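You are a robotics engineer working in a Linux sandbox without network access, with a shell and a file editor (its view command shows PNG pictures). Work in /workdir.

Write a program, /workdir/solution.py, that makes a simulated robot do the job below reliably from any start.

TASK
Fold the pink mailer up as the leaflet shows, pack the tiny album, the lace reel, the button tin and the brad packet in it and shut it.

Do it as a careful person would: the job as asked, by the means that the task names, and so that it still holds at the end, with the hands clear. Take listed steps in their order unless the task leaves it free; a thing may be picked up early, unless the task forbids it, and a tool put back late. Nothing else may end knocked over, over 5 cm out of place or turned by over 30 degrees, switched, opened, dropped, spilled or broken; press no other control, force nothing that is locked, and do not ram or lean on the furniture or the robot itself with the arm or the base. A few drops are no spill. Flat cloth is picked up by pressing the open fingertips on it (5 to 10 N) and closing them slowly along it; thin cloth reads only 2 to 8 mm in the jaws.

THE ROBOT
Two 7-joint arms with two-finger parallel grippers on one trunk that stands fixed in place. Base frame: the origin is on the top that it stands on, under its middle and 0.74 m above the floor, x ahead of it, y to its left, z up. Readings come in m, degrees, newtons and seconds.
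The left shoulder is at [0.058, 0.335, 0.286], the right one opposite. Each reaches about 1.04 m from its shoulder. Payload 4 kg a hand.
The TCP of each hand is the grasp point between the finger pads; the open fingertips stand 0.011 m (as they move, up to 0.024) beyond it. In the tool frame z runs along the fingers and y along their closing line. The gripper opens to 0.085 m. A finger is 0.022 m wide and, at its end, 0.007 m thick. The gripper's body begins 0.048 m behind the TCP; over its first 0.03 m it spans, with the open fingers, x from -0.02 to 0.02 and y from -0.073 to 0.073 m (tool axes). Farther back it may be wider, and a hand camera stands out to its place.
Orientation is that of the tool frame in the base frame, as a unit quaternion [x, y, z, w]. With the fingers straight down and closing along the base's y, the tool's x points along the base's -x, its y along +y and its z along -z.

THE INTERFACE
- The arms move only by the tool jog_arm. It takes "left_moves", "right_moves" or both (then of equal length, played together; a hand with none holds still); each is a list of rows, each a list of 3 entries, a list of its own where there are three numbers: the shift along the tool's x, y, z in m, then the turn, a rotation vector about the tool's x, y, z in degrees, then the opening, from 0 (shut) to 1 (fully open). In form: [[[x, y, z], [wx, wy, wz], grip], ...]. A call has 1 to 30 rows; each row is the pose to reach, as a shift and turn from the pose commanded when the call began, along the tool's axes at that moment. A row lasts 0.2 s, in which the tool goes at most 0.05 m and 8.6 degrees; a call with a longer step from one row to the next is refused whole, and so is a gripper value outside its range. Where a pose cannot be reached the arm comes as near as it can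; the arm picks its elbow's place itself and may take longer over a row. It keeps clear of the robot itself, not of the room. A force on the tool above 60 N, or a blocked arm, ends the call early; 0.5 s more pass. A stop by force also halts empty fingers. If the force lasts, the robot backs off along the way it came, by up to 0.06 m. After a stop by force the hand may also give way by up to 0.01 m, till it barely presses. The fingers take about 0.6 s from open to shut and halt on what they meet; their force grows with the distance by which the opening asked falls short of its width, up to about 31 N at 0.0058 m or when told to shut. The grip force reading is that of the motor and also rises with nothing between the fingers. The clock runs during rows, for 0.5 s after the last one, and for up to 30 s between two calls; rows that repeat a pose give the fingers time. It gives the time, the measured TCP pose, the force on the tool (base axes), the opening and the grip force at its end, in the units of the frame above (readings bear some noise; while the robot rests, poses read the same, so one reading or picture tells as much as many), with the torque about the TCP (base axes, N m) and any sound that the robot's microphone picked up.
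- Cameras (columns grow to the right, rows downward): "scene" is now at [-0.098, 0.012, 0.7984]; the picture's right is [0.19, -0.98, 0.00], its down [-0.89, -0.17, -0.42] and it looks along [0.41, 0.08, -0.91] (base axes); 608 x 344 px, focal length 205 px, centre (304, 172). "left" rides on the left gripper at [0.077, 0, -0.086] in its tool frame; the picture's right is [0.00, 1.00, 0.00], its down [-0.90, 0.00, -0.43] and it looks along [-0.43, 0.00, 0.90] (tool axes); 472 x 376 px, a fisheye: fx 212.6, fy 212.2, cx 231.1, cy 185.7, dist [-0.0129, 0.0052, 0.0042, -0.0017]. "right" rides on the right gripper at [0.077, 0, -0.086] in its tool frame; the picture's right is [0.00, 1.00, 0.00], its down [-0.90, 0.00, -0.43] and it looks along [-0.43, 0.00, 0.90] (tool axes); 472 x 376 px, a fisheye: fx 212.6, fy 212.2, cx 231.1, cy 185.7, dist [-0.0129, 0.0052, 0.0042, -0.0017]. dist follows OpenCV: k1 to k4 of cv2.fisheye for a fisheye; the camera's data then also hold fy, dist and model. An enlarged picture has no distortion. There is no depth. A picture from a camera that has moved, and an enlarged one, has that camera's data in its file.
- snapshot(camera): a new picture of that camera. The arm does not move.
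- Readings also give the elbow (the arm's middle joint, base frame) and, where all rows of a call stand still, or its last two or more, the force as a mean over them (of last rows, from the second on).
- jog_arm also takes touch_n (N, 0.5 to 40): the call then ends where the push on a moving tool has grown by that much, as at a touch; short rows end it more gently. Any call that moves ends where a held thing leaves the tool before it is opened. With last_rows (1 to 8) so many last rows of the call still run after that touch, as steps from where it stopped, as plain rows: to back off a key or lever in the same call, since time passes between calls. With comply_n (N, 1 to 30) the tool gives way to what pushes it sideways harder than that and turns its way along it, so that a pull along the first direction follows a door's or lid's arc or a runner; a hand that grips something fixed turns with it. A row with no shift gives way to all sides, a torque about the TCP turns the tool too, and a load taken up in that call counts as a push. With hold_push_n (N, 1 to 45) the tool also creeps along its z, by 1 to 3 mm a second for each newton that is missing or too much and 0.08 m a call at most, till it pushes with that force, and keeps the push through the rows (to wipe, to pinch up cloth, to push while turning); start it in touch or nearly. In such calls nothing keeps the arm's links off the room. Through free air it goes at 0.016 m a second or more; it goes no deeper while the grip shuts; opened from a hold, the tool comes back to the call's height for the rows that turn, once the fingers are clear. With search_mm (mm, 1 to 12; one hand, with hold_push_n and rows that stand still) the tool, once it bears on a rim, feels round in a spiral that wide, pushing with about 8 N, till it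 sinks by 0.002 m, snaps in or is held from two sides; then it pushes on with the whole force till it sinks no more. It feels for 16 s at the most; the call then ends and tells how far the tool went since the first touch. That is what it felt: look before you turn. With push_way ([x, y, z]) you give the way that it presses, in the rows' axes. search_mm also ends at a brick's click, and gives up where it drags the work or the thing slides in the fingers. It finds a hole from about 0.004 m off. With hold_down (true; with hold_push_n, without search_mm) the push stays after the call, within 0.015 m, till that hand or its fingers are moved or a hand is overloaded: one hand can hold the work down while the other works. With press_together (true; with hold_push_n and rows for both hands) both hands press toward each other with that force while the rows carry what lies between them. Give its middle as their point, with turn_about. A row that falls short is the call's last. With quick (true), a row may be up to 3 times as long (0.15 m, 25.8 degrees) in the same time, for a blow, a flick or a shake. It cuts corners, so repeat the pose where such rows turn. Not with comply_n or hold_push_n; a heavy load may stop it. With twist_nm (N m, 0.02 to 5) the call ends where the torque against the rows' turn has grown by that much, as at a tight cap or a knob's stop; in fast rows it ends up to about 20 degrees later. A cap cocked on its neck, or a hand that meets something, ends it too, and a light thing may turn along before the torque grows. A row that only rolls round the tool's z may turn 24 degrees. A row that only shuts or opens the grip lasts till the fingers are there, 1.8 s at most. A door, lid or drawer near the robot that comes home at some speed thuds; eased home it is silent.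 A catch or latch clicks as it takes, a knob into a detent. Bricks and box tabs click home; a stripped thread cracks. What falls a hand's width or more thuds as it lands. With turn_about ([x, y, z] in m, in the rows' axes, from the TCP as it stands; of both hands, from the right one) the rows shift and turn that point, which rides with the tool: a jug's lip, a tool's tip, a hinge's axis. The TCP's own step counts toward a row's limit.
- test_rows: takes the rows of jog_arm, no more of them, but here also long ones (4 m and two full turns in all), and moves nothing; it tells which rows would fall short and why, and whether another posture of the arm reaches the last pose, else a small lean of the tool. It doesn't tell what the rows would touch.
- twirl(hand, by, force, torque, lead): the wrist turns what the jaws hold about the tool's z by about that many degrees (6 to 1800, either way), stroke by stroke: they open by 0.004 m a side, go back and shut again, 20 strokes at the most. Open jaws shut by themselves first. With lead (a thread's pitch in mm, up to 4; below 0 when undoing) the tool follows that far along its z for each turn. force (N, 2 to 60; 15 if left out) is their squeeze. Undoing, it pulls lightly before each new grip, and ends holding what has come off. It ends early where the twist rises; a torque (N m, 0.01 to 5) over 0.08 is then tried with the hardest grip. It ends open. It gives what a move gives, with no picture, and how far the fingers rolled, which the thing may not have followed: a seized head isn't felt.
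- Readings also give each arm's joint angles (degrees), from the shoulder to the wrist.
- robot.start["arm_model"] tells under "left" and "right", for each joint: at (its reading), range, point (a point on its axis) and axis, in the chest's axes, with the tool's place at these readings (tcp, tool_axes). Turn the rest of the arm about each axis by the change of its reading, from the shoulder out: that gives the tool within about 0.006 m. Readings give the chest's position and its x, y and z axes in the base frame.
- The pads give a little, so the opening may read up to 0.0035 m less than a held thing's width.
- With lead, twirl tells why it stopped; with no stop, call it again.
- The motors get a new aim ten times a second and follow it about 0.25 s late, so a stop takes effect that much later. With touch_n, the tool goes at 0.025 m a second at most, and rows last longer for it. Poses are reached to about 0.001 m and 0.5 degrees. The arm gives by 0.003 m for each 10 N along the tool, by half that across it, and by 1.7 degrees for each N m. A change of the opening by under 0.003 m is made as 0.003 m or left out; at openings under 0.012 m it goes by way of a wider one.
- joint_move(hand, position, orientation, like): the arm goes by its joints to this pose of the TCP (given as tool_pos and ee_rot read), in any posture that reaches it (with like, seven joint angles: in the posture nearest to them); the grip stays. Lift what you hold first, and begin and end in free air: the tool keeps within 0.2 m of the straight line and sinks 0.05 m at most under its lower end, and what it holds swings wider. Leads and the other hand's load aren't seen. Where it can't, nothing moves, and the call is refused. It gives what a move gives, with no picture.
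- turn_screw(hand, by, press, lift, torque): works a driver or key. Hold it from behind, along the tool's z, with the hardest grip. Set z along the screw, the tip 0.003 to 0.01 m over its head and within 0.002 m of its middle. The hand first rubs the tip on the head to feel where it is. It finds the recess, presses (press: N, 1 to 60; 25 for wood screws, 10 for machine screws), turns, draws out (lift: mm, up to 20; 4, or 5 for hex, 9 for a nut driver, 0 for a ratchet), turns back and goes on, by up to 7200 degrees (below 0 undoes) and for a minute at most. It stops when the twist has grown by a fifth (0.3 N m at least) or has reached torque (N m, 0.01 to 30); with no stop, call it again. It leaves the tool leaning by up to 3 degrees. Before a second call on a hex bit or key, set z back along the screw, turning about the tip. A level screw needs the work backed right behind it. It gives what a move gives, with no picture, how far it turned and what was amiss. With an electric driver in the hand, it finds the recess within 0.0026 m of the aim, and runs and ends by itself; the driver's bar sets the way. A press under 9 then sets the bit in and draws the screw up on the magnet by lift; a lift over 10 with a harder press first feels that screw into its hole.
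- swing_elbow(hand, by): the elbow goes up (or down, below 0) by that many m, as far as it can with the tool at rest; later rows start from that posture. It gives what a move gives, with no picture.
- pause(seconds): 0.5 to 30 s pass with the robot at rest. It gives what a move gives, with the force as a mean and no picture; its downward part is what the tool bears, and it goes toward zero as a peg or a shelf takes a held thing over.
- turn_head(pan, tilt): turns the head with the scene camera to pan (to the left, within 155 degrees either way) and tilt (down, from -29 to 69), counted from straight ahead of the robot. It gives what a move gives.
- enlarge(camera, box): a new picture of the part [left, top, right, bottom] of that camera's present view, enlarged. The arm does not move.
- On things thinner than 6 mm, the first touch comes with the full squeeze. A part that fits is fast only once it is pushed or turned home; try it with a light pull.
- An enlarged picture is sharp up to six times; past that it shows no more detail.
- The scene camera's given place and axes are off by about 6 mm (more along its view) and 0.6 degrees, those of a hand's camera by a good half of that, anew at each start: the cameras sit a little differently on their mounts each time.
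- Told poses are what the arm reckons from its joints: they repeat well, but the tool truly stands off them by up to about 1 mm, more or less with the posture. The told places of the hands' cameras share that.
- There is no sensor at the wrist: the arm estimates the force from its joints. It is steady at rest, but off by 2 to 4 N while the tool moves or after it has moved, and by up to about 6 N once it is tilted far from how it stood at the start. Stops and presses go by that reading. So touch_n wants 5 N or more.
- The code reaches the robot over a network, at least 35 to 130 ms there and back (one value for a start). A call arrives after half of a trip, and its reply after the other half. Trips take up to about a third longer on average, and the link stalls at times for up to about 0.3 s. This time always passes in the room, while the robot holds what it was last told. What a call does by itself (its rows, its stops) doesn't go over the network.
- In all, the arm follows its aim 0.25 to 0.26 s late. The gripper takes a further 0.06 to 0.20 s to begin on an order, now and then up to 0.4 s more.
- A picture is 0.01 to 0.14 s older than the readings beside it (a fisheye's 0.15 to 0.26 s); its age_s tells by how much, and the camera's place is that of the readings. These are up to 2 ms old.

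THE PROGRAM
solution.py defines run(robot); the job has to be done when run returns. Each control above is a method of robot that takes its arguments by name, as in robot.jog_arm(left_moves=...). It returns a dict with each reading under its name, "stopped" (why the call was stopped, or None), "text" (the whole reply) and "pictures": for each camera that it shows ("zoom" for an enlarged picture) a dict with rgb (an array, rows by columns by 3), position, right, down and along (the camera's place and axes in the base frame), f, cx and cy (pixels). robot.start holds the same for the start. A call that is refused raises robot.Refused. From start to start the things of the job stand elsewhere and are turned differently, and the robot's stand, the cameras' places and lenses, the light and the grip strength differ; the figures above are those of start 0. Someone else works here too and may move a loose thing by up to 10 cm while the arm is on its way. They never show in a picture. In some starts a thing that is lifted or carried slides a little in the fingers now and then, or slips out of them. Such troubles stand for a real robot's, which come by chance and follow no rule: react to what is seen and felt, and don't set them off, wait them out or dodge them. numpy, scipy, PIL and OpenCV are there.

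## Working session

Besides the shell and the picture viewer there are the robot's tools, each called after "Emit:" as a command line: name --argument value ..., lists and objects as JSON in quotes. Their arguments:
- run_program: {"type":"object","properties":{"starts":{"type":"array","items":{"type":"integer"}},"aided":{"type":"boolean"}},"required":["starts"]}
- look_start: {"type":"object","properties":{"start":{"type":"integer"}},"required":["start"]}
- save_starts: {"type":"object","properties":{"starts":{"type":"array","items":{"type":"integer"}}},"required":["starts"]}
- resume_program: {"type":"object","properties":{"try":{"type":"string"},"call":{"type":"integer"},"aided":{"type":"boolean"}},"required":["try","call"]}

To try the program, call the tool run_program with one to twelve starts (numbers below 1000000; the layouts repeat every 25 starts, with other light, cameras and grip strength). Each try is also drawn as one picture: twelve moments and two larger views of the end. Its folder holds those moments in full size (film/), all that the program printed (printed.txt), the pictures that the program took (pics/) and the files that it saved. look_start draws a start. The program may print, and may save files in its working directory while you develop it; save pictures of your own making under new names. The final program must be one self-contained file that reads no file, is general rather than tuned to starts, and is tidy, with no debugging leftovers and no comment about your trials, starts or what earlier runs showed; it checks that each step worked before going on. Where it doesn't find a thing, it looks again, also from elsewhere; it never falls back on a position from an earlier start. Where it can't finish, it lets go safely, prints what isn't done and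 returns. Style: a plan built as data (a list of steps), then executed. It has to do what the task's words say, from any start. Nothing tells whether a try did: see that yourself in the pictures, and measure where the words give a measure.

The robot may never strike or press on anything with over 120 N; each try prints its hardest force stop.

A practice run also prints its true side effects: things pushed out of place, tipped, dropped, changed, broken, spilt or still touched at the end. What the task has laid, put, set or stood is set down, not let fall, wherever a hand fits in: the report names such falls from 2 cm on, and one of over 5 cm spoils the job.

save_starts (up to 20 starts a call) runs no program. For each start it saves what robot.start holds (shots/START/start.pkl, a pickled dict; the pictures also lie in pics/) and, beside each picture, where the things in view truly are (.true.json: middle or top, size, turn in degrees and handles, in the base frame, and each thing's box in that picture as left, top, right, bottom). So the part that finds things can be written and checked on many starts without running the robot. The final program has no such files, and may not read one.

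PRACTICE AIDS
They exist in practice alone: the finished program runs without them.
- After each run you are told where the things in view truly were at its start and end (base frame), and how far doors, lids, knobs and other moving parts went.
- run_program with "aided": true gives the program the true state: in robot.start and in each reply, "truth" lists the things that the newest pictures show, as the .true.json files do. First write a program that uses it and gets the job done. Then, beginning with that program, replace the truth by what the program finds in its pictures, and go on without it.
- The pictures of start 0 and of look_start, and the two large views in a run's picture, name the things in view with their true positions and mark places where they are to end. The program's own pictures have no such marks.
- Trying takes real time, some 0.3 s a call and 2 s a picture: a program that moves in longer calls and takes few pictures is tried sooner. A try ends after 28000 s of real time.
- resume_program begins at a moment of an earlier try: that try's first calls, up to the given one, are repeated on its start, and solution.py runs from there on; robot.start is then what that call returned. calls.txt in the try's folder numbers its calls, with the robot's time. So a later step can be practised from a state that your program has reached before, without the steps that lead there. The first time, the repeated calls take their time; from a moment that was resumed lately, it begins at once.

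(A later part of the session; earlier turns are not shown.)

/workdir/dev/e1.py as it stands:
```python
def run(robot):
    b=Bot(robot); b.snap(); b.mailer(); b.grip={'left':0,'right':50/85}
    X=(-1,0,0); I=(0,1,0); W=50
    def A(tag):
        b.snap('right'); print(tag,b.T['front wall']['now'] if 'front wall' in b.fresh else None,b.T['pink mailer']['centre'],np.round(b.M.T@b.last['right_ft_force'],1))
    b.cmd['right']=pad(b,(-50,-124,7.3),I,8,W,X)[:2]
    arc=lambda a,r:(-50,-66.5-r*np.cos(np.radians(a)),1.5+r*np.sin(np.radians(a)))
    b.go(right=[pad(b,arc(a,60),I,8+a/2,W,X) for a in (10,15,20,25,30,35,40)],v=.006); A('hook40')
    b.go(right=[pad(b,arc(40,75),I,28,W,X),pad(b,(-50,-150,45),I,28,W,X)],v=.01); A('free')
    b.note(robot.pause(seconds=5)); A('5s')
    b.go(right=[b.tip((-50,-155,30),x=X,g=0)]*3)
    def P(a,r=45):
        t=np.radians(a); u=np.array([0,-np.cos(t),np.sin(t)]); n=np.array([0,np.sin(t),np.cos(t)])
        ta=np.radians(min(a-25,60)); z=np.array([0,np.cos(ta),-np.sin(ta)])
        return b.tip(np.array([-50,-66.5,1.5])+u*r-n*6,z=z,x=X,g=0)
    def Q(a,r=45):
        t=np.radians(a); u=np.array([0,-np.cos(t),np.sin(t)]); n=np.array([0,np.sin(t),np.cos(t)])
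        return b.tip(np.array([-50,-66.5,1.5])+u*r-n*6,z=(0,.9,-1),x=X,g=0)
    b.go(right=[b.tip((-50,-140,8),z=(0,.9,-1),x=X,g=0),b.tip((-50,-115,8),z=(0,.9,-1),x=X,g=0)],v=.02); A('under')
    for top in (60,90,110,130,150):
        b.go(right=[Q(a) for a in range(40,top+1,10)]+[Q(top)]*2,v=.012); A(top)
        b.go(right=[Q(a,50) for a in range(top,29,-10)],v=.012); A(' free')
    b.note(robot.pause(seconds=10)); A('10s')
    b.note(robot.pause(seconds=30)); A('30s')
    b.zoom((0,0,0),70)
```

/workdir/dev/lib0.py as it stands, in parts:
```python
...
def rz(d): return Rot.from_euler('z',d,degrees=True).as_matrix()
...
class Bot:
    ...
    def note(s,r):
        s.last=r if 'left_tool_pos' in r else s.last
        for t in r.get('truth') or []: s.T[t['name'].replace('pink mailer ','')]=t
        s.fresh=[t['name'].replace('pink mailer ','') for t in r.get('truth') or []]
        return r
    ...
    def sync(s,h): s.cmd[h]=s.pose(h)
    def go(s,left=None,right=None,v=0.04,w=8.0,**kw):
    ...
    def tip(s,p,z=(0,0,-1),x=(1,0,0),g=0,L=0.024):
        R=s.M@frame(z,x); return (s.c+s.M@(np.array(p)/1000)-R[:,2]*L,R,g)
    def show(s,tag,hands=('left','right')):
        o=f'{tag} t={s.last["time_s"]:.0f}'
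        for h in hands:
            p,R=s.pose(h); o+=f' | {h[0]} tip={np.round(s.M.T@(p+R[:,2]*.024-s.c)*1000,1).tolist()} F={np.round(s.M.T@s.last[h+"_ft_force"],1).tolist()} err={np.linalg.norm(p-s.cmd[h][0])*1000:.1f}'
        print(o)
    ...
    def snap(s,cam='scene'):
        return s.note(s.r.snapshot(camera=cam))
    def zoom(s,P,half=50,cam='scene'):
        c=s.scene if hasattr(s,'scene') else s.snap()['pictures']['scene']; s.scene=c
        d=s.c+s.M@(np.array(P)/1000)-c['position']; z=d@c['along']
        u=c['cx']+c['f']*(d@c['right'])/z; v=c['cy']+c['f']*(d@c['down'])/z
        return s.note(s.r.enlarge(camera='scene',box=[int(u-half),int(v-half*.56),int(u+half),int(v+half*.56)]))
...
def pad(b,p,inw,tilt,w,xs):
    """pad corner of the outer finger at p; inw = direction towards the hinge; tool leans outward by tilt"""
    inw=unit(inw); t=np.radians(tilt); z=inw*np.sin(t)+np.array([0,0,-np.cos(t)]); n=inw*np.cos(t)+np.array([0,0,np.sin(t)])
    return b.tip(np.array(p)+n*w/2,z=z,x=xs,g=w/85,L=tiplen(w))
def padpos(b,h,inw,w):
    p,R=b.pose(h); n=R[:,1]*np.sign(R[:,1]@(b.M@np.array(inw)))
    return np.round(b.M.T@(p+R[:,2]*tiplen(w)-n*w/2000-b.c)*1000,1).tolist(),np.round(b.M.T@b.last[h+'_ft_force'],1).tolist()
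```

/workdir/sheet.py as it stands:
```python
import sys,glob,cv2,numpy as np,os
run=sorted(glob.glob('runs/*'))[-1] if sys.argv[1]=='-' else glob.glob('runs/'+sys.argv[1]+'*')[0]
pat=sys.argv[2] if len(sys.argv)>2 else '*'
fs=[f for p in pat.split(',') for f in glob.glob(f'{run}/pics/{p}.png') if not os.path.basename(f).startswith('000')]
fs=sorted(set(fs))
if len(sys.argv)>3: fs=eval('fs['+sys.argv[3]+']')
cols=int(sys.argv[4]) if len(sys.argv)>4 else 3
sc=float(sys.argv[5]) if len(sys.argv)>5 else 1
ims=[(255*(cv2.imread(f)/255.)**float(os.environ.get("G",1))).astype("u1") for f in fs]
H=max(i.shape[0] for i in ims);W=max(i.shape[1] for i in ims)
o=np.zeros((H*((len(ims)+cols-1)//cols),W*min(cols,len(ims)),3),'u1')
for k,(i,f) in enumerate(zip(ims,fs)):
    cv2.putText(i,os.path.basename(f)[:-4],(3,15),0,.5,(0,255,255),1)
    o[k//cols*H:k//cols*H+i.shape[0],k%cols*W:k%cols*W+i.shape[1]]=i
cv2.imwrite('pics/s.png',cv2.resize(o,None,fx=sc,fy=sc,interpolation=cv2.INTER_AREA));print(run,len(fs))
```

Emit:
resume_program --try "012_start13" --call 24 --aided true

```text
start 13: the program ran to its end; ended at 128 s after 36 calls; force stops 0; side effects: swap box is still touched; picture: runs/013_start13/film.png
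truly, at the start (base frame, m): pink mailer middle [0.298, -0.162, 0.002], turned 100.0 degrees; tiny album middle [0.271, 0.174, 0.014], turned 132.0 degrees; pink mailer inside top [0.294, -0.163, 0.003], turned 100.0 degrees; lace reel middle [0.218, 0.24, 0.014], turned 129.0 degrees; button tin middle [0.349, 0.236, 0.014], turned 121.0 degrees; brad packet middle [0.298, 0.3, 0.013], turned 125.0 degrees; pink mailer right front ear middle [0.37, -0.012, 0.002], turned to -0.0 degrees (shut 90.0, open 0.0); pink mailer right outer wall middle [0.273, -0.024, 0.002], turned to 0.0 degrees (shut 90.0, open 0.0); pink mailer front wall middle [0.395, -0.144, 0.002], turned to 0.0 degrees (shut 90.0, open 0.0); pink mailer right wall top middle [0.266, 0.012, 0.002], turned to 0.0 degrees (shut 90.0, open 0.0); pink mailer right inner wall middle [0.26, 0.046, 0.002], turned to 0.0 degrees (shut 90.0, open 0.0); wooden goods platter middle [0.285, 0.236, 0.005], turned 129.0 degrees; pink mailer right back ear middle [0.178, -0.047, 0.002], turned to 0.0 degrees (shut 90.0, open 0.0); pink mailer back wall middle [0.201, -0.18, 0.002], turned to -0.0 degrees (shut 90.0, open 0.0); pink mailer left front ear middle [0.419, -0.277, 0.002], turned to -0.0 degrees (shut 90.0, open 0.0); pink mailer left outer wall middle [0.324, -0.301, 0.002], turned to 0.0 degrees (shut 90.0, open 0.0)
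truly, at the end (base frame, m): pink mailer middle [0.298, -0.164, 0.002], turned 100.0 degrees; tiny album middle [0.271, 0.174, 0.014], turned 132.0 degrees; pink mailer inside top [0.294, -0.165, 0.003], turned 100.0 degrees; lace reel middle [0.218, 0.24, 0.014], turned 129.0 degrees; button tin middle [0.349, 0.236, 0.014], turned 121.0 degrees; brad packet middle [0.298, 0.3, 0.013], turned 125.0 degrees; pink mailer front wall middle [0.395, -0.147, 0.002], turned to 0.1 degrees (shut 90.0, open 0.0); pink mailer right outer wall middle [0.274, -0.025, 0.002], turned to 0.0 degrees (shut 90.0, open 0.0); pink mailer left front ear middle [0.417, -0.28, 0.002], turned to -0.0 degrees (shut 90.0, open 0.0); pink mailer right wall top middle [0.268, 0.01, 0.002], turned to -0.0 degrees (shut 90.0, open 0.0); pink mailer back wall middle [0.2, -0.181, 0.002], turned to 0.0 degrees (shut 90.0, open 0.0); pink mailer right front ear middle [0.371, -0.014, 0.002], turned to 0.0 degrees (shut 90.0, open 0.0); pink mailer right back ear middle [0.179, -0.048, 0.002], turned to 0.0 degrees (shut 90.0, open 0.0); pink mailer right inner wall middle [0.262, 0.045, 0.002], turned to -0.0 degrees (shut 90.0, open 0.0); pink mailer left outer wall middle [0.322, -0.303, 0.002], turned to 0.0 degrees (shut 90.0, open 0.0); pink mailer left wall top middle [0.328, -0.338, 0.002], turned to -0.0 degrees (shut 90.0, open 0.0)
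truly, parts that move: pink mailer right front ear turns from 90 (shut) to 0 (open) degrees: -0 at the start, -0 to -0 on the way, 0 at the end; pink mailer right outer wall turns from 90 (shut) to 0 (open) degrees: 0 at the start, 0 to 0 on the way, 0 at the end; pink mailer front wall turns from 90 (shut) to 0 (open) degrees: 0 at the start, 0 to 5.7 on the way, 0.1 at the end; pink mailer right wall top turns from 90 (shut) to 0 (open) degrees: 0 at the start, 0 to 0 on the way, -0 at the end; pink mailer right inner wall turns from 90 (shut) to 0 (open) degrees: 0 at the start, 0 to 0 on the way, -0 at the end; pink mailer right back ear turns from 90 (shut) to 0 (open) degrees: 0 at the start, 0 to 0 on the way, 0 at the end; pink mailer back wall turns from 90 (shut) to 0 (open) degrees: -0 at the start, -0 to -0 on the way, 0 at the end; pink mailer left front ear turns from 90 (shut) to 0 (open) degrees: -0 at the start, -0 to -0 on the way, -0 at the end
hook40 0.1 [0.297, -0.163, 0.002] [ 0.5 -3.2  0.4]
free 0.1 [0.297, -0.163, 0.002] [-0.2 -2.5  0.4]
5s 0.1 [0.297, -0.163, 0.002] [-0.5 -2.1  0.4]
under 0.1 [0.297, -0.163, 0.002] [ 0.3 -4.5  0.4]
60 0.1 [0.297, -0.163, 0.002] [ 0.1 -2.9  0.4]
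 free 0.1 [0.297, -0.163, 0.002] [ 0.8 -2.8  0.9]
90 0.1 [0.297, -0.163, 0.002] [ 2.3 -2.8  0.3]
 free 0.1 [0.297, -0.163, 0.002] [ 0.7 -1.7  0.3]
110 0.1 [0.297, -0.163, 0.002] [ 0.6 -3.8  0.6]
 free 0.1 [0.297, -0.163, 0.002] [ 2.5 -1.6  0.2]
130 0.1 [0.297, -0.164, 0.002] [ 2.  -3.3  0.5]
 free 0.1 [0.297, -0.164, 0.002] [ 1.7 -2.6  0.8]
150 0.1 [0.297, -0.164, 0.002] [ 0.8 -2.9  1.6]
 free 0.1 [0.297, -0.164, 0.002] [ 1.7 -3.4  1. ]
10s 0.1 [0.298, -0.164, 0.002] [ 1.8 -3.3  1.2]
30s 0.1 [0.298, -0.164, 0.002] [ 1.7 -3.5  1.2]
```

```bash
cd /workdir; python3 - <<'E'
s=open('dev/e1.py').read()
s=s.replace("""    b.go(right=[pad(b,arc(a,60),I,8+a/2,W,X) for a in (10,15,20,25,30,35,40)],v=.006); A('hook40')
""","""    for a in (10,15,20,25,30,35,40):
        b.go(right=[pad(b,arc(a,57),I,8,W,X)],v=.003); A(a); print(padpos(b,'right',I,W))
        if b.T['front wall']['now']<a/2: return
""").replace('28,W','8,W')
open('dev/e1.py','w').write(s)
E
cat dev/lib0.py dev/kin.py dev/e1.py > solution.py
```

```text
(no output)
```

Emit:
resume_program --try "012_start13" --call 24 --aided true

```text
start 13: the program ran to its end; ended at 50 s after 5 calls; force stops 0; side effects: swap box is still touched; picture: runs/014_start13/film.png
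truly, at the start (base frame, m): pink mailer middle [0.298, -0.162, 0.002], turned 100.0 degrees; tiny album middle [0.271, 0.174, 0.014], turned 132.0 degrees; pink mailer inside top [0.294, -0.163, 0.003], turned 100.0 degrees; lace reel middle [0.218, 0.24, 0.014], turned 129.0 degrees; button tin middle [0.349, 0.236, 0.014], turned 121.0 degrees; brad packet middle [0.298, 0.3, 0.013], turned 125.0 degrees; pink mailer right front ear middle [0.37, -0.012, 0.002], turned to -0.0 degrees (shut 90.0, open 0.0); pink mailer right outer wall middle [0.273, -0.024, 0.002], turned to 0.0 degrees (shut 90.0, open 0.0); pink mailer front wall middle [0.395, -0.144, 0.002], turned to 0.0 degrees (shut 90.0, open 0.0); pink mailer right wall top middle [0.266, 0.012, 0.002], turned to 0.0 degrees (shut 90.0, open 0.0); pink mailer right inner wall middle [0.26, 0.046, 0.002], turned to 0.0 degrees (shut 90.0, open 0.0); wooden goods platter middle [0.285, 0.236, 0.005], turned 129.0 degrees; pink mailer right back ear middle [0.178, -0.047, 0.002], turned to 0.0 degrees (shut 90.0, open 0.0); pink mailer back wall middle [0.201, -0.18, 0.002], turned to -0.0 degrees (shut 90.0, open 0.0); pink mailer left front ear middle [0.419, -0.277, 0.002], turned to -0.0 degrees (shut 90.0, open 0.0); pink mailer left outer wall middle [0.324, -0.301, 0.002], turned to 0.0 degrees (shut 90.0, open 0.0)
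truly, at the end (base frame, m): pink mailer middle [0.297, -0.163, 0.002], turned 100.0 degrees; tiny album middle [0.271, 0.174, 0.014], turned 132.0 degrees; pink mailer inside top [0.293, -0.164, 0.003], turned 100.0 degrees; lace reel middle [0.218, 0.24, 0.014], turned 129.0 degrees; button tin middle [0.349, 0.236, 0.014], turned 121.0 degrees; pink mailer front wall middle [0.394, -0.147, 0.002], turned to 0.0 degrees (shut 90.0, open 0.0); pink mailer right outer wall middle [0.273, -0.024, 0.002], turned to 0.0 degrees (shut 90.0, open 0.0); pink mailer left front ear middle [0.416, -0.28, 0.002], turned to -0.0 degrees (shut 90.0, open 0.0); pink mailer right wall top middle [0.267, 0.011, 0.002], turned to -0.0 degrees (shut 90.0, open 0.0); pink mailer back wall middle [0.199, -0.18, 0.002], turned to 0.0 degrees (shut 90.0, open 0.0); pink mailer right front ear middle [0.37, -0.014, 0.002], turned to 0.0 degrees (shut 90.0, open 0.0); pink mailer right back ear middle [0.178, -0.047, 0.002], turned to 0.0 degrees (shut 90.0, open 0.0); pink mailer left outer wall middle [0.321, -0.302, 0.002], turned to 0.0 degrees (shut 90.0, open 0.0); pink mailer right inner wall middle [0.261, 0.046, 0.002], turned to -0.0 degrees (shut 90.0, open 0.0); pink mailer left wall top middle [0.327, -0.338, 0.002], turned to -0.0 degrees (shut 90.0, open 0.0); pink mailer left inner wall middle [0.333, -0.372, 0.002], turned to -0.0 degrees (shut 90.0, open 0.0)
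truly, parts that move: pink mailer right front ear turns from 90 (shut) to 0 (open) degrees: -0 at the start, -0 to -0 on the way, 0 at the end; pink mailer right outer wall turns from 90 (shut) to 0 (open) degrees: 0 at the start, 0 to 0 on the way, 0 at the end; pink mailer front wall turns from 90 (shut) to 0 (open) degrees: 0 at the start, 0 to 9.4 on the way, 0 at the end; pink mailer right wall top turns from 90 (shut) to 0 (open) degrees: 0 at the start, 0 to 0 on the way, -0 at the end; pink mailer right inner wall turns from 90 (shut) to 0 (open) degrees: 0 at the start, 0 to 0 on the way, -0 at the end; pink mailer right back ear turns from 90 (shut) to 0 (open) degrees: 0 at the start, 0 to 0 on the way, 0 at the end; pink mailer back wall turns from 90 (shut) to 0 (open) degrees: -0 at the start, -0 to -0 on the way, 0 at the end; pink mailer left front ear turns from 90 (shut) to 0 (open) degrees: -0 at the start, -0 to -0 on the way, -0 at the end
10 9.4 [0.297, -0.163, 0.002] [-2.8 -8.5 -1.5]
([-48.6, -129.2, 11.8], [-2.8, -8.5, -1.5])
15 0.0 [0.297, -0.163, 0.002] [ 0.3 -2.8 -0.5]
([-47.4, -123.5, 16.7], [0.3, -2.8, -0.5])
```

```bash
cd /workdir; cat >> dev/lib0.py <<'E'
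def fit(b):
    """least-squares mailer pose from the true part centres"""
    L={'pink mailer':(0,0),'front wall':(0,-99),'back wall':(0,99),'right outer wall':(141,0),'left outer wall':(-141,0),'right front ear':(135,-98),'left front ear':(-135,-98),'right back ear':(134.7,98),'left back ear':(-134.7,98),'right inner wall':(212.2,0),'left inner wall':(-212.2,0)}
    V={'front wall':(0,-66.5),'back wall':(0,66.4),'right outer wall':(108.4,0),'left outer wall':(-108.4,0)}
    A=[(0,0)];B=[b.T['pink mailer']['centre'][:2]]
    for n in b.fresh:
        if n in V: A.append(V[n]);B.append(b.T[n]['pivot'][:2])
        if n in L and b.T[n]['centre'][2]<0.0025 and abs(b.T[n].get('now',0))<2: A.append(L[n]);B.append(b.T[n]['centre'][:2])
    A=np.array(A)/1000;B=np.array(B);a=A-A.mean(0);c=B-B.mean(0)
    th=np.degrees(np.arctan2((a[:,0]*c[:,1]-a[:,1]*c[:,0]).sum(),(a*c).sum())) if len(A)>3 else b.T['pink mailer']['yaw']
    b.M=rz(th); b.c=np.r_[B.mean(0)-b.M[:2,:2]@A.mean(0),0]
E
cat > dev/e1.py <<'E'
def run(robot):
    b=Bot(robot); b.snap(); fit(b); b.grip={'left':0,'right':50/85}
    X=(-1,0,0); I=(0,1,0); W=50
    def A(tag):
        b.snap('right'); fit(b); print(tag,b.T['front wall']['now'] if 'front wall' in b.fresh else None,np.round(b.c*1000,1)[:2],padpos(b,'right',I,W))
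    arc=lambda a,r,z0:(-50,-66.5-r*np.cos(np.radians(a)),z0+r*np.sin(np.radians(a)))
    for tilt,rate,r,v in ((8,-1,57,.003),(3,-1,57,.003),(8,0,53,.003),(8,-1,55,.008),(15,-1,55,.003)):
        z0=0.07*tilt-0.4
        b.go(right=[pad(b,(-50,-140,12),I,tilt,W,X),pad(b,(-50,-137,z0),I,tilt,W,X)],v=.01)
        b.go(right=[pad(b,arc(0,r,z0),I,tilt,W,X)]*3,v=.004); print('--',tilt,rate,r,v,padpos(b,'right',I,W))
        b.go(right=[pad(b,arc(a,r,z0),I,tilt+rate*a,W,X) for a in np.linspace(0,30,int(.03/v)+1)[1:]],v=.02); A('top')
        b.go(right=[pad(b,arc(30,78,z0),I,tilt+rate*30,W,X),pad(b,(-50,-150,45),I,tilt,W,X)],v=.01); A('free')
        if b.T['front wall']['now']>1:
            b.go(right=[pad(b,(-50,-125,45),I,0,W,X),pad(b,(-50,-125,1),I,0,W,X),pad(b,(-50,-125,1),I,0,W,X),pad(b,(-50,-125,20),I,0,W,X),pad(b,(-50,-145,20),I,0,W,X)],v=.015); A('flat')
E
cat dev/lib0.py dev/kin.py dev/e1.py > solution.py; head -10 runs/012*/calls.txt
```

```text
1 12.2 s joint_move
2 27.2 s joint_move
3 28.6 s jog_arm
4 30.2 s jog_arm
5 32.0 s jog_arm
6 32.1 s snapshot
7 33.9 s jog_arm
8 35.7 s jog_arm
9 37.3 s jog_arm
10 38.6 s jog_arm
```

Emit:
resume_program --try "012_start13" --call 9 --aided true

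```text
start 13: the program ran to its end; ended at 82 s after 31 calls; force stops 0; side effects: swap box is still touched; picture: runs/015_start13/film.png
truly, at the start (base frame, m): pink mailer middle [0.298, -0.162, 0.002], turned 100.0 degrees; tiny album middle [0.271, 0.174, 0.014], turned 132.0 degrees; pink mailer inside top [0.294, -0.163, 0.003], turned 100.0 degrees; lace reel middle [0.218, 0.24, 0.014], turned 129.0 degrees; button tin middle [0.349, 0.236, 0.014], turned 121.0 degrees; brad packet middle [0.298, 0.3, 0.013], turned 125.0 degrees; pink mailer right front ear middle [0.37, -0.012, 0.002], turned to -0.0 degrees (shut 90.0, open 0.0); pink mailer right outer wall middle [0.273, -0.024, 0.002], turned to 0.0 degrees (shut 90.0, open 0.0); pink mailer front wall middle [0.395, -0.144, 0.002], turned to 0.0 degrees (shut 90.0, open 0.0); pink mailer right wall top middle [0.266, 0.012, 0.002], turned to 0.0 degrees (shut 90.0, open 0.0); pink mailer right inner wall middle [0.26, 0.046, 0.002], turned to 0.0 degrees (shut 90.0, open 0.0); wooden goods platter middle [0.285, 0.236, 0.005], turned 129.0 degrees; pink mailer right back ear middle [0.178, -0.047, 0.002], turned to 0.0 degrees (shut 90.0, open 0.0); pink mailer back wall middle [0.201, -0.18, 0.002], turned to -0.0 degrees (shut 90.0, open 0.0); pink mailer left front ear middle [0.419, -0.277, 0.002], turned to -0.0 degrees (shut 90.0, open 0.0); pink mailer left outer wall middle [0.324, -0.301, 0.002], turned to 0.0 degrees (shut 90.0, open 0.0)
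truly, at the end (base frame, m): pink mailer middle [0.268, -0.16, 0.002], turned 94.0 degrees; tiny album middle [0.271, 0.174, 0.014], turned 132.0 degrees; pink mailer inside top [0.264, -0.16, 0.003], turned 94.0 degrees; lace reel middle [0.218, 0.24, 0.014], turned 129.0 degrees; button tin middle [0.349, 0.236, 0.014], turned 121.0 degrees; brad packet middle [0.298, 0.3, 0.013], turned 125.0 degrees; pink mailer front wall middle [0.366, -0.153, 0.002], turned to 0.0 degrees (shut 90.0, open 0.0); pink mailer right outer wall middle [0.258, -0.019, 0.002], turned to 0.0 degrees (shut 90.0, open 0.0); pink mailer right front ear middle [0.356, -0.019, 0.002], turned to 0.0 degrees (shut 90.0, open 0.0); pink mailer left front ear middle [0.374, -0.288, 0.002], turned to 0.0 degrees (shut 90.0, open 0.0); pink mailer right wall top middle [0.256, 0.017, 0.002], turned to 0.0 degrees (shut 90.0, open 0.0); pink mailer back wall middle [0.169, -0.166, 0.002], turned to -0.0 degrees (shut 90.0, open 0.0); pink mailer right back ear middle [0.161, -0.032, 0.002], turned to 0.0 degrees (shut 90.0, open 0.0); pink mailer right inner wall middle [0.253, 0.052, 0.002], turned to -0.0 degrees (shut 90.0, open 0.0); pink mailer left outer wall middle [0.277, -0.301, 0.002], turned to 0.0 degrees (shut 90.0, open 0.0); pink mailer left wall top middle [0.279, -0.336, 0.002], turned to 0.0 degrees (shut 90.0, open 0.0)
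truly, parts that move: pink mailer right front ear turns from 90 (shut) to 0 (open) degrees: -0 at the start, -0 to -0 on the way, 0 at the end; pink mailer right outer wall turns from 90 (shut) to 0 (open) degrees: 0 at the start, 0 to 0 on the way, 0 at the end; pink mailer front wall turns from 90 (shut) to 0 (open) degrees: 0 at the start, 0 to 0.3 on the way, 0 at the end; pink mailer right wall top turns from 90 (shut) to 0 (open) degrees: 0 at the start, 0 to 0 on the way, 0 at the end; pink mailer right inner wall turns from 90 (shut) to 0 (open) degrees: 0 at the start, 0 to 0 on the way, -0 at the end; pink mailer right back ear turns from 90 (shut) to 0 (open) degrees: 0 at the start, 0 to 0 on the way, 0 at the end; pink mailer back wall turns from 90 (shut) to 0 (open) degrees: -0 at the start, -0 to -0 on the way, -0 at the end; pink mailer left front ear turns from 90 (shut) to 0 (open) degrees: -0 at the start, -0 to -0 on the way, 0 at the end
-- 8 -1 57 0.003 ([-51.6, -128.3, 1.2], [-2.0, -10.1, 0.2])
top 0.3 [ 296.6 -163.2] ([-47.2, -118.2, 28.9], [1.9, -1.4, -1.4])
free 0.3 [ 296.6 -163.2] ([-49.6, -150.2, 45.5], [0.4, -1.3, 0.6])
-- 3 -1 57 0.003 ([-51.3, -128.7, 0.8], [-2.3, -9.0, 0.6])
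  stopped: stopped in row 6 (right hand): the held thing left the tool; the commanded pose is now the measured one
top 0.0 [ 295.1 -164. ] ([-47.1, -123.2, 15.2], [0.9, -1.2, -1.1])
free 0.0 [ 297.2 -161.9] ([-53.0, -146.4, 45.4], [0.4, -1.6, -1.0])
-- 8 0 53 0.003 ([-50.4, -120.2, 0.9], [-0.9, -4.2, 2.7])
top 0.3 [ 285.7 -161.5] ([-47.7, -125.2, 26.5], [1.2, -1.9, 0.5])
free 0.3 [ 285.7 -161.5] ([-50.0, -149.9, 44.8], [0.2, -0.4, 0.6])
-- 8 -1 55 0.008 ([-50.1, -122.4, 0.8], [-0.7, -4.8, 2.0])
top 0.1 [ 276.2 -160.7] ([-47.9, -126.0, 27.8], [0.9, -1.7, -0.7])
free 0.1 [ 276.2 -160.8] ([-49.2, -150.1, 45.7], [1.6, -2.2, 1.6])
-- 15 -1 55 0.003 ([-50.3, -122.7, 1.3], [1.5, -4.4, 2.5])
top 0.0 [ 267.5 -159.8] ([-48.2, -124.6, 27.9], [0.8, -2.3, -1.6])
free 0.0 [ 267.5 -159.8] ([-50.1, -150.4, 45.2], [0.4, -3.1, 0.5])
```

```bash
cd /workdir; cat > dev/e1.py <<'E'
def run(robot):
    b=Bot(robot); b.snap(); fit(b); b.grip={'left':0,'right':50/85}
    X=(-1,0,0); I=(0,1,0); W=50
    def A(tag):
        b.note(robot.enlarge(camera='right',box=[145,170,235,260]));  print(tag,b.T['front wall']['now'] if 'front wall' in b.fresh else None,b.T['pink mailer']['centre'],b.T['pink mailer']['tilt'],padpos(b,'right',I,W),b.last['right_width'],b.last['right_gripper_force'],b.last['right_torque'])
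    arc=lambda a,r,z0:(-50,-66.5-r*np.cos(np.radians(a)),z0+r*np.sin(np.radians(a)))
    for tilt,rate,r,v in ((8,0,57,.003),):
        z0=0.07*tilt-0.4
        b.go(right=[pad(b,(-50,-140,12),I,tilt,W,X),pad(b,(-50,-137,z0),I,tilt,W,X)],v=.01)
        b.go(right=[pad(b,arc(0,r,z0),I,tilt,W,X)]*3,v=.004); print('--',tilt,rate,r,v,padpos(b,'right',I,W))
        for a in (4,8,10,12,14,16,18,20,23,26):
            b.go(right=[pad(b,arc(a,r,z0),I,tilt+rate*a,W,X)]*2,v=.02); A(a)
            if b.T['front wall']['now']<a/3: break
E
cat dev/lib0.py dev/kin.py dev/e1.py > solution.py
```

```text
(no output)
```

Emit:
resume_program --try "012_start13" --call 9 --aided true

```text
start 13: the program ran to its end; ended at 46 s after 13 calls; force stops 0; side effects: swap box is still touched; picture: runs/016_start13/film.png
truly, at the start (base frame, m): pink mailer middle [0.298, -0.162, 0.002], turned 100.0 degrees; tiny album middle [0.271, 0.174, 0.014], turned 132.0 degrees; pink mailer inside top [0.294, -0.163, 0.003], turned 100.0 degrees; lace reel middle [0.218, 0.24, 0.014], turned 129.0 degrees; button tin middle [0.349, 0.236, 0.014], turned 121.0 degrees; brad packet middle [0.298, 0.3, 0.013], turned 125.0 degrees; pink mailer right front ear middle [0.37, -0.012, 0.002], turned to -0.0 degrees (shut 90.0, open 0.0); pink mailer right outer wall middle [0.273, -0.024, 0.002], turned to 0.0 degrees (shut 90.0, open 0.0); pink mailer front wall middle [0.395, -0.144, 0.002], turned to 0.0 degrees (shut 90.0, open 0.0); pink mailer right wall top middle [0.266, 0.012, 0.002], turned to 0.0 degrees (shut 90.0, open 0.0); pink mailer right inner wall middle [0.26, 0.046, 0.002], turned to 0.0 degrees (shut 90.0, open 0.0); wooden goods platter middle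 [0.285, 0.236, 0.005], turned 129.0 degrees; pink mailer right back ear middle [0.178, -0.047, 0.002], turned to 0.0 degrees (shut 90.0, open 0.0); pink mailer back wall middle [0.201, -0.18, 0.002], turned to -0.0 degrees (shut 90.0, open 0.0); pink mailer left front ear middle [0.419, -0.277, 0.002], turned to -0.0 degrees (shut 90.0, open 0.0); pink mailer left outer wall middle [0.324, -0.301, 0.002], turned to 0.0 degrees (shut 90.0, open 0.0)
truly, at the end (base frame, m): pink mailer middle [0.297, -0.163, 0.002], turned 100.0 degrees; tiny album middle [0.271, 0.174, 0.014], turned 132.0 degrees; pink mailer inside top [0.293, -0.164, 0.003], turned 100.0 degrees; lace reel middle [0.218, 0.24, 0.014], turned 129.0 degrees; button tin middle [0.349, 0.236, 0.014], turned 121.0 degrees; pink mailer front wall middle [0.394, -0.147, 0.002], turned to 0.0 degrees (shut 90.0, open 0.0); pink mailer right outer wall middle [0.273, -0.024, 0.002], turned to 0.0 degrees (shut 90.0, open 0.0); pink mailer left front ear middle [0.416, -0.28, 0.002], turned to 0.0 degrees (shut 90.0, open 0.0); pink mailer right wall top middle [0.267, 0.011, 0.002], turned to -0.0 degrees (shut 90.0, open 0.0); pink mailer back wall middle [0.199, -0.18, 0.002], turned to 0.0 degrees (shut 90.0, open 0.0); pink mailer right front ear middle [0.37, -0.014, 0.002], turned to 0.0 degrees (shut 90.0, open 0.0); pink mailer right back ear middle [0.178, -0.047, 0.002], turned to 0.0 degrees (shut 90.0, open 0.0); pink mailer left outer wall middle [0.32, -0.302, 0.002], turned to 0.0 degrees (shut 90.0, open 0.0); pink mailer right inner wall middle [0.261, 0.046, 0.002], turned to -0.0 degrees (shut 90.0, open 0.0); pink mailer left wall top middle [0.326, -0.338, 0.002], turned to -0.0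 degrees (shut 90.0, open 0.0); pink mailer left inner wall middle [0.332, -0.373, 0.002], turned to -0.0 degrees (shut 90.0, open 0.0)
truly, parts that move: pink mailer right front ear turns from 90 (shut) to 0 (open) degrees: -0 at the start, -0 to -0 on the way, 0 at the end; pink mailer right outer wall turns from 90 (shut) to 0 (open) degrees: 0 at the start, 0 to 0 on the way, 0 at the end; pink mailer front wall turns from 90 (shut) to 0 (open) degrees: 0 at the start, 0 to 9.7 on the way, 0 at the end; pink mailer right wall top turns from 90 (shut) to 0 (open) degrees: 0 at the start, 0 to 0 on the way, -0 at the end; pink mailer right inner wall turns from 90 (shut) to 0 (open) degrees: 0 at the start, 0 to 0 on the way, -0 at the end; pink mailer right back ear turns from 90 (shut) to 0 (open) degrees: 0 at the start, 0 to 0 on the way, 0 at the end; pink mailer back wall turns from 90 (shut) to 0 (open) degrees: -0 at the start, -0 to -0 on the way, 0 at the end; pink mailer left front ear turns from 90 (shut) to 0 (open) degrees: -0 at the start, -0 to -0 on the way, 0 at the end
-- 8 0 57 0.003 ([-51.0, -128.8, 1.1], [-1.8, -10.8, -0.8])
4 3.3 [0.297, -0.163, 0.002] 0 ([-51.1, -128.5, 4.6], [-3.2, -10.4, -1.7]) 0.0513 4.0 [-0.1, 0.29, -0.28]
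8 6.6 [0.297, -0.163, 0.002] 0 ([-51.3, -128.0, 8.3], [-2.1, -10.3, -2.1]) 0.0513 3.7 [-0.21, 0.31, -0.21]
10 8.5 [0.297, -0.163, 0.002] 0 ([-51.6, -127.7, 10.7], [-2.0, -9.8, -2.7]) 0.0513 3.4 [-0.32, 0.21, -0.31]
12 9.7 [0.297, -0.163, 0.002] 0 ([-51.5, -126.8, 12.3], [-1.4, -9.4, -3.4]) 0.0513 4.2 [-0.35, 0.16, -0.32]
14 0.0 [0.297, -0.163, 0.002] 0 ([-49.3, -121.7, 14.2], [1.1, -1.4, -0.2]) 0.0496 0.0 [-0.05, 0.18, -0.09]
```

```bash
cd /workdir; G=0.55 python3 sheet.py - '*zoom' : 5 0.7
```

```text
runs/016_start13 5
```

View /workdir/pics/s.png

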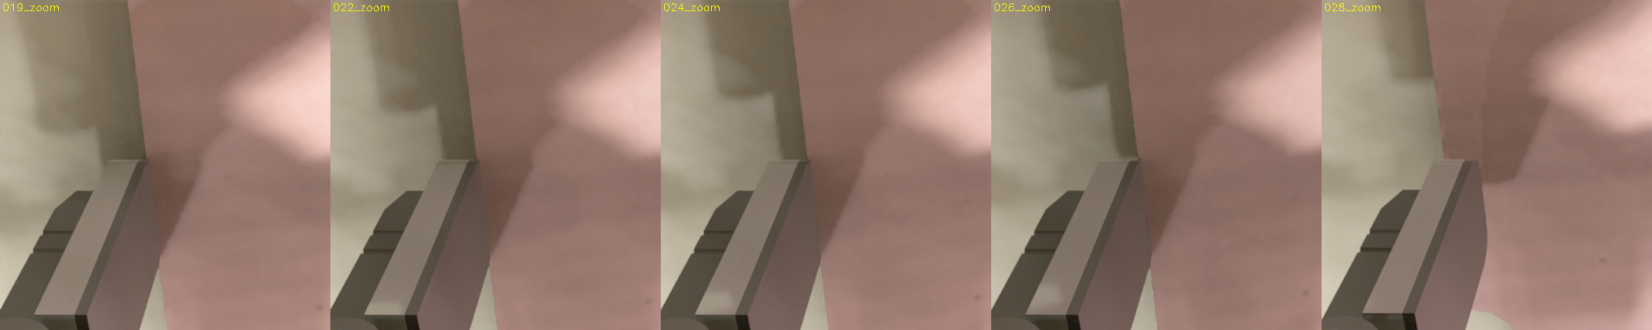

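```bash
cd /workdir; cat > dev/e1.py <<'E'
def run(robot):
    b=Bot(robot); b.snap(); fit(b); b.grip={'left':0,'right':50/85}
    X=(-1,0,0); I=(0,1,0); W=85
    def A(tag):
        b.note(robot.enlarge(camera='right',box=[105,130,305,330]));  print(tag,b.T['front wall']['now'] if 'front wall' in b.fresh else None,b.T['pink mailer']['centre'],b.T['pink mailer']['tilt'],padpos(b,'right',I,W),b.last['right_width'])
    arc=lambda a,r,z0:(-50,-66.5-r*np.cos(np.radians(a)),z0+r*np.sin(np.radians(a)))
    b.go(left=[b.tip((60,0,3-17),x=(1,0,0),g=0)]*3,v=.008); b.show('hold')
    for tilt,rate,r,v in ((6,0,51,.003),):
        z0=0.07*tilt-0.4
        b.go(right=[pad(b,(-50,-140,12),I,tilt,W,X)]*3+[pad(b,(-50,-137,z0),I,tilt,W,X)],v=.01)
        b.go(right=[pad(b,arc(0,r,z0),I,tilt,W,X)]*3,v=.004); print('--',tilt,rate,r,v,padpos(b,'right',I,W))
        for a in (5,10,15,20,25,30,35,40,45):
            b.go(right=[pad(b,arc(a,r,z0),I,tilt+rate*a,W,X)]*2,v=.02); A(a)
            if b.T['front wall']['now']<a/3: break
        b.go(right=[pad(b,arc(a,80,z0),I,tilt+rate*a,W,X)]*2,v=.01); A('free')
E
cat dev/lib0.py dev/kin.py dev/e1.py > solution.py
```

```text
(no output)
```

Emit:
resume_program --try "012_start13" --call 9 --aided true

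```text
start 13: the program ran to its end; ended at 45 s after 8 calls; force stops 1, the hardest at 60 N; side effects: swap box is still touched; picture: runs/017_start13/film.png
truly, at the start (base frame, m): pink mailer middle [0.298, -0.162, 0.002], turned 100.0 degrees; tiny album middle [0.271, 0.174, 0.014], turned 132.0 degrees; pink mailer inside top [0.294, -0.163, 0.003], turned 100.0 degrees; lace reel middle [0.218, 0.24, 0.014], turned 129.0 degrees; button tin middle [0.349, 0.236, 0.014], turned 121.0 degrees; brad packet middle [0.298, 0.3, 0.013], turned 125.0 degrees; pink mailer right front ear middle [0.37, -0.012, 0.002], turned to -0.0 degrees (shut 90.0, open 0.0); pink mailer right outer wall middle [0.273, -0.024, 0.002], turned to 0.0 degrees (shut 90.0, open 0.0); pink mailer front wall middle [0.395, -0.144, 0.002], turned to 0.0 degrees (shut 90.0, open 0.0); pink mailer right wall top middle [0.266, 0.012, 0.002], turned to 0.0 degrees (shut 90.0, open 0.0); pink mailer right inner wall middle [0.26, 0.046, 0.002], turned to 0.0 degrees (shut 90.0, open 0.0); wooden goods platter middle [0.285, 0.236, 0.005], turned 129.0 degrees; pink mailer right back ear middle [0.178, -0.047, 0.002], turned to 0.0 degrees (shut 90.0, open 0.0); pink mailer back wall middle [0.201, -0.18, 0.002], turned to -0.0 degrees (shut 90.0, open 0.0); pink mailer left front ear middle [0.419, -0.277, 0.002], turned to -0.0 degrees (shut 90.0, open 0.0); pink mailer left outer wall middle [0.324, -0.301, 0.002], turned to 0.0 degrees (shut 90.0, open 0.0)
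truly, at the end (base frame, m): pink mailer middle [0.296, -0.163, 0.002], turned 100.0 degrees; tiny album middle [0.271, 0.174, 0.014], turned 132.0 degrees; pink mailer inside top [0.292, -0.164, 0.003], turned 100.0 degrees; lace reel middle [0.218, 0.24, 0.014], turned 129.0 degrees; button tin middle [0.349, 0.236, 0.014], turned 121.0 degrees; pink mailer front wall middle [0.393, -0.147, 0.002], turned to 0.0 degrees (shut 90.0, open 0.0); pink mailer right outer wall middle [0.273, -0.024, 0.002], turned to 0.0 degrees (shut 90.0, open 0.0); pink mailer left front ear middle [0.415, -0.28, 0.002], turned to 0.0 degrees (shut 90.0, open 0.0); pink mailer right wall top middle [0.267, 0.011, 0.002], turned to -0.0 degrees (shut 90.0, open 0.0); pink mailer back wall middle [0.198, -0.18, 0.002], turned to 0.0 degrees (shut 90.0, open 0.0); pink mailer right front ear middle [0.37, -0.014, 0.002], turned to 0.0 degrees (shut 90.0, open 0.0); pink mailer right back ear middle [0.177, -0.046, 0.002], turned to 0.0 degrees (shut 90.0, open 0.0); pink mailer left outer wall middle [0.319, -0.302, 0.002], turned to 0.1 degrees (shut 90.0, open 0.0); pink mailer right inner wall middle [0.261, 0.046, 0.002], turned to -0.0 degrees (shut 90.0, open 0.0); pink mailer left wall top middle [0.325, -0.338, 0.002], turned to -0.0 degrees (shut 90.0, open 0.0); pink mailer left inner wall middle [0.331, -0.373, 0.002], turned to -0.0 degrees (shut 90.0, open 0.0)
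truly, parts that move: pink mailer right front ear turns from 90 (shut) to 0 (open) degrees: -0 at the start, -0 to -0 on the way, 0 at the end; pink mailer right outer wall turns from 90 (shut) to 0 (open) degrees: 0 at the start, 0 to 0.1 on the way, 0 at the end; pink mailer front wall turns from 90 (shut) to 0 (open) degrees: 0 at the start, 0 to 1 on the way, 0 at the end; pink mailer right wall top turns from 90 (shut) to 0 (open) degrees: 0 at the start, 0 to 0 on the way, -0 at the end; pink mailer right inner wall turns from 90 (shut) to 0 (open) degrees: 0 at the start, 0 to 0 on the way, -0 at the end; pink mailer right back ear turns from 90 (shut) to 0 (open) degrees: 0 at the start, 0 to 0 on the way, 0 at the end; pink mailer back wall turns from 90 (shut) to 0 (open) degrees: -0 at the start, -0 to -0 on the way, 0 at the end; pink mailer left front ear turns from 90 (shut) to 0 (open) degrees: -0 at the start, -0 to -0 on the way, 0 at the end
hold t=39 | l tip=[60.5, 0.1, 2.5] F=[18.3, 4.9, 55.6] err=16.5 | r tip=[-49.3, -110.5, 0.9] F=[0.4, -0.5, 0.7] err=0.4
  stopped: stopped in row 5 (left hand): the force on the tool passed its limit at 60 N (the readings are from after the stop); the commanded pose is now the measured one
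-- 6 0 51 0.003 ([-50.3, -129.4, 2.0], [1.6, -0.8, 0.0])
5 0.0 [0.296, -0.163, 0.002] 0 ([-49.9, -117.9, 4.5], [1.7, -1.6, -1.4]) 0.0853
free 0.0 [0.296, -0.163, 0.002] 0 ([-49.7, -147.2, 6.5], [1.3, -1.4, 1.2]) 0.0853
```

```bash
cd /workdir; python3 - <<'E'
s=open('dev/e1.py').read()
s=s.replace("b.go(left=[b.tip((60,0,3-17),x=(1,0,0),g=0)]*3,v=.008); b.show('hold')","b.go(left=[(None,)]*10,hold_push_n=35,hold_down=True); b.show('hold'); print(b.last['text'][-700:])")
s=s.replace("b.last['right_width'])","b.last['right_width'],b.last['left_ft_force'])")
open('dev/e1.py','w').write(s)
E
cat dev/lib0.py dev/kin.py dev/e1.py > solution.py
```

```text
(no output)
```

Emit:
resume_program --try "012_start13" --call 9 --aided true

```text
start 13: the program ran to its end; ended at 51 s after 16 calls; force stops 0; side effects: swap box is still touched; picture: runs/018_start13/film.png
truly, at the start (base frame, m): pink mailer middle [0.298, -0.162, 0.002], turned 100.0 degrees; tiny album middle [0.271, 0.174, 0.014], turned 132.0 degrees; pink mailer inside top [0.294, -0.163, 0.003], turned 100.0 degrees; lace reel middle [0.218, 0.24, 0.014], turned 129.0 degrees; button tin middle [0.349, 0.236, 0.014], turned 121.0 degrees; brad packet middle [0.298, 0.3, 0.013], turned 125.0 degrees; pink mailer right front ear middle [0.37, -0.012, 0.002], turned to -0.0 degrees (shut 90.0, open 0.0); pink mailer right outer wall middle [0.273, -0.024, 0.002], turned to 0.0 degrees (shut 90.0, open 0.0); pink mailer front wall middle [0.395, -0.144, 0.002], turned to 0.0 degrees (shut 90.0, open 0.0); pink mailer right wall top middle [0.266, 0.012, 0.002], turned to 0.0 degrees (shut 90.0, open 0.0); pink mailer right inner wall middle [0.26, 0.046, 0.002], turned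 to 0.0 degrees (shut 90.0, open 0.0); wooden goods platter middle [0.285, 0.236, 0.005], turned 129.0 degrees; pink mailer right back ear middle [0.178, -0.047, 0.002], turned to 0.0 degrees (shut 90.0, open 0.0); pink mailer back wall middle [0.201, -0.18, 0.002], turned to -0.0 degrees (shut 90.0, open 0.0); pink mailer left front ear middle [0.419, -0.277, 0.002], turned to -0.0 degrees (shut 90.0, open 0.0); pink mailer left outer wall middle [0.324, -0.301, 0.002], turned to 0.0 degrees (shut 90.0, open 0.0)
truly, at the end (base frame, m): pink mailer middle [0.295, -0.165, 0.002], turned 99.0 degrees; tiny album middle [0.271, 0.174, 0.014], turned 132.0 degrees; pink mailer inside top [0.291, -0.165, 0.003], turned 99.0 degrees; lace reel middle [0.218, 0.24, 0.014], turned 129.0 degrees; button tin middle [0.349, 0.236, 0.014], turned 121.0 degrees; pink mailer front wall middle [0.393, -0.15, 0.002], turned to 1.4 degrees (shut 90.0, open 0.0); pink mailer right outer wall middle [0.274, -0.025, 0.002], turned to 0.0 degrees (shut 90.0, open 0.0); pink mailer left front ear middle [0.412, -0.283, 0.002], turned to -0.0 degrees (shut 90.0, open 0.0); pink mailer right wall top middle [0.268, 0.01, 0.002], turned to -0.0 degrees (shut 90.0, open 0.0); pink mailer back wall middle [0.197, -0.18, 0.002], turned to 0.0 degrees (shut 90.0, open 0.0); pink mailer right front ear middle [0.371, -0.016, 0.002], turned to 0.0 degrees (shut 90.0, open 0.0); pink mailer right back ear middle [0.178, -0.046, 0.002], turned to 0.0 degrees (shut 90.0, open 0.0); pink mailer left outer wall middle [0.317, -0.304, 0.002], turned to 0.2 degrees (shut 90.0, open 0.0); pink mailer right inner wall middle [0.263, 0.045, 0.002], turned to -0.0 degrees (shut 90.0, open 0.0); pink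 mailer left wall top middle [0.322, -0.339, 0.002], turned to -0.0 degrees (shut 90.0, open 0.0); pink mailer left inner wall middle [0.327, -0.374, 0.002], turned to -0.0 degrees (shut 90.0, open 0.0)
truly, parts that move: pink mailer right front ear turns from 90 (shut) to 0 (open) degrees: -0 at the start, -0 to -0 on the way, 0 at the end; pink mailer right outer wall turns from 90 (shut) to 0 (open) degrees: 0 at the start, 0 to 0 on the way, 0 at the end; pink mailer front wall turns from 90 (shut) to 0 (open) degrees: 0 at the start, 0 to 15.7 on the way, 1.4 at the end; pink mailer right wall top turns from 90 (shut) to 0 (open) degrees: 0 at the start, 0 to 0 on the way, -0 at the end; pink mailer right inner wall turns from 90 (shut) to 0 (open) degrees: 0 at the start, 0 to 0 on the way, -0 at the end; pink mailer right back ear turns from 90 (shut) to 0 (open) degrees: 0 at the start, 0 to 0 on the way, 0 at the end; pink mailer back wall turns from 90 (shut) to 0 (open) degrees: -0 at the start, -0 to -0 on the way, 0 at the end; pink mailer left front ear turns from 90 (shut) to 0 (open) degrees: -0 at the start, -0 to -0 on the way, -0 at the end
hold t=40 | l tip=[60.5, 0.1, 2.6] F=[10.3, 3.0, 34.8] err=0.2 | r tip=[-49.3, -110.6, 0.8] F=[0.2, -0.3, 1.0] err=0.3
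0.23, 0.2]
left_width: 0.0
left_gripper_force: 17.3
left_joint angles: [78.6, 46.8, 26.3, 98.3, -29.1, 41.9, -138.0]
left_elbow: [0.1271, 0.0291, 0.5721]
right_tool_pos: [0.4193, -0.1902, 0.0246]
right_ee_rot: [0.766, -0.639, -0.044, 0.051]
right_ft_force: [0.3, 0.3, 1.0]
right_mean force: [0.44, 0.28, 0.96]
right_torque: [-0.13, 0.04, 0.02]
right_width: 0.05
right_gripper_force: 0.1
right_joint angles: [28.4, 40.7, 12.3, 110.7, -15.0, 38.0, -85.6]
right_elbow: [0.3049, -0.204, 0.604]
left joints allow a turn about the tool's z of: [360.0, -60.0]
chest position: [-0.0002, 0.0001, 0.2857]
chest axes: [[1.0, 0.0, 0.0003], [0.0, 1.0, -0.0001], [-0.0003, 0.0001, 1.0]]
head pan, tilt: [1.2, 63.7]
-- 6 0 51 0.003 ([-52.2, -126.8, 2.4], [-3.7, -15.3, -0.2])
5 5.1 [0.296, -0.164, 0.002] 0 ([-52.7, -126.3, 6.5], [-2.6, -14.5, 0.6]) 0.0857 [-5.3, 8.7, 35.8]
10 8.8 [0.296, -0.164, 0.002] 0 ([-53.0, -125.2, 10.5], [-3.0, -12.8, -0.3]) 0.0857 [-5.4, 8.5, 35.7]
15 12.8 [0.296, -0.164, 0.002] 0 ([-52.9, -124.2, 14.8], [-5.6, -13.5, -1.3]) 0.0857 [-5.4, 8.4, 35.7]
20 15.7 [0.295, -0.165, 0.002] 0 ([-53.2, -122.7, 18.7], [-5.4, -14.2, -0.7]) 0.0857 [-5.6, 7.8, 35.7]
25 1.4 [0.295, -0.165, 0.002] 0 ([-48.8, -112.4, 21.5], [-0.7, -1.2, 0.5]) 0.0853 [-5.7, 7.7, 35.8]
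free 1.4 [0.295, -0.165, 0.002] 0 ([-49.5, -139.6, 33.3], [0.6, -1.2, -0.3]) 0.0853 [-5.6, 7.7, 35.8]
```

```bash
cd /workdir; cat > dev/e1.py <<'E'
def run(robot):
    b=Bot(robot); b.snap(); fit(b); b.grip={'left':0,'right':50/85}
    X=(-1,0,0); I=(0,1,0); W=85
    def A(tag):
        b.snap('right'); print(tag,b.T['front wall']['now'] if 'front wall' in b.fresh else None,b.T['pink mailer']['centre'],b.T['pink mailer']['tilt'],np.round(b.M.T@b.last['right_ft_force'],1))
    b.go(right=[b.tip((-50,-260,80),x=X,g=0)],left=[b.tip((60,0,10),x=(1,0,0))])
    b.go(left=[b.tip((40,-20,10),x=(1,0,0)),b.tip((40,-20,3),x=(1,0,0))],v=.02)
    b.go(left=[(None,)]*5,hold_push_n=10); b.show('press',['left']); b.sync('left')
    p,R=b.cmd['left']
    b.go(left=[(p+np.array([.10,0,0]),R)],v=.01,hold_push_n=10); b.show('dragged',['left']); b.sync('left')
    b.go(left=[(None,)]*5,hold_push_n=20,hold_down=True)
    b.snap(); fit(b); print(b.c,b.T['pink mailer']['yaw'])
    def Q(a,r=50):
        t=np.radians(a); u=np.array([0,-np.cos(t),np.sin(t)]); n=np.array([0,np.sin(t),np.cos(t)])
        return b.tip(np.array([-50,-66.5,1.5])+u*r-n*6,z=(0,1,-.6),x=X,g=0)
    b.go(right=[b.tip((-50,-160,-12),z=(0,1,-.6),x=X,g=0),b.tip((-50,-145,-12),z=(0,1,-.6),x=X,g=0)],v=.02); A('out')
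    b.zoom((0,-100,0),60)
E
cat dev/lib0.py dev/kin.py dev/e1.py > solution.py
```

```text
(no output)
```

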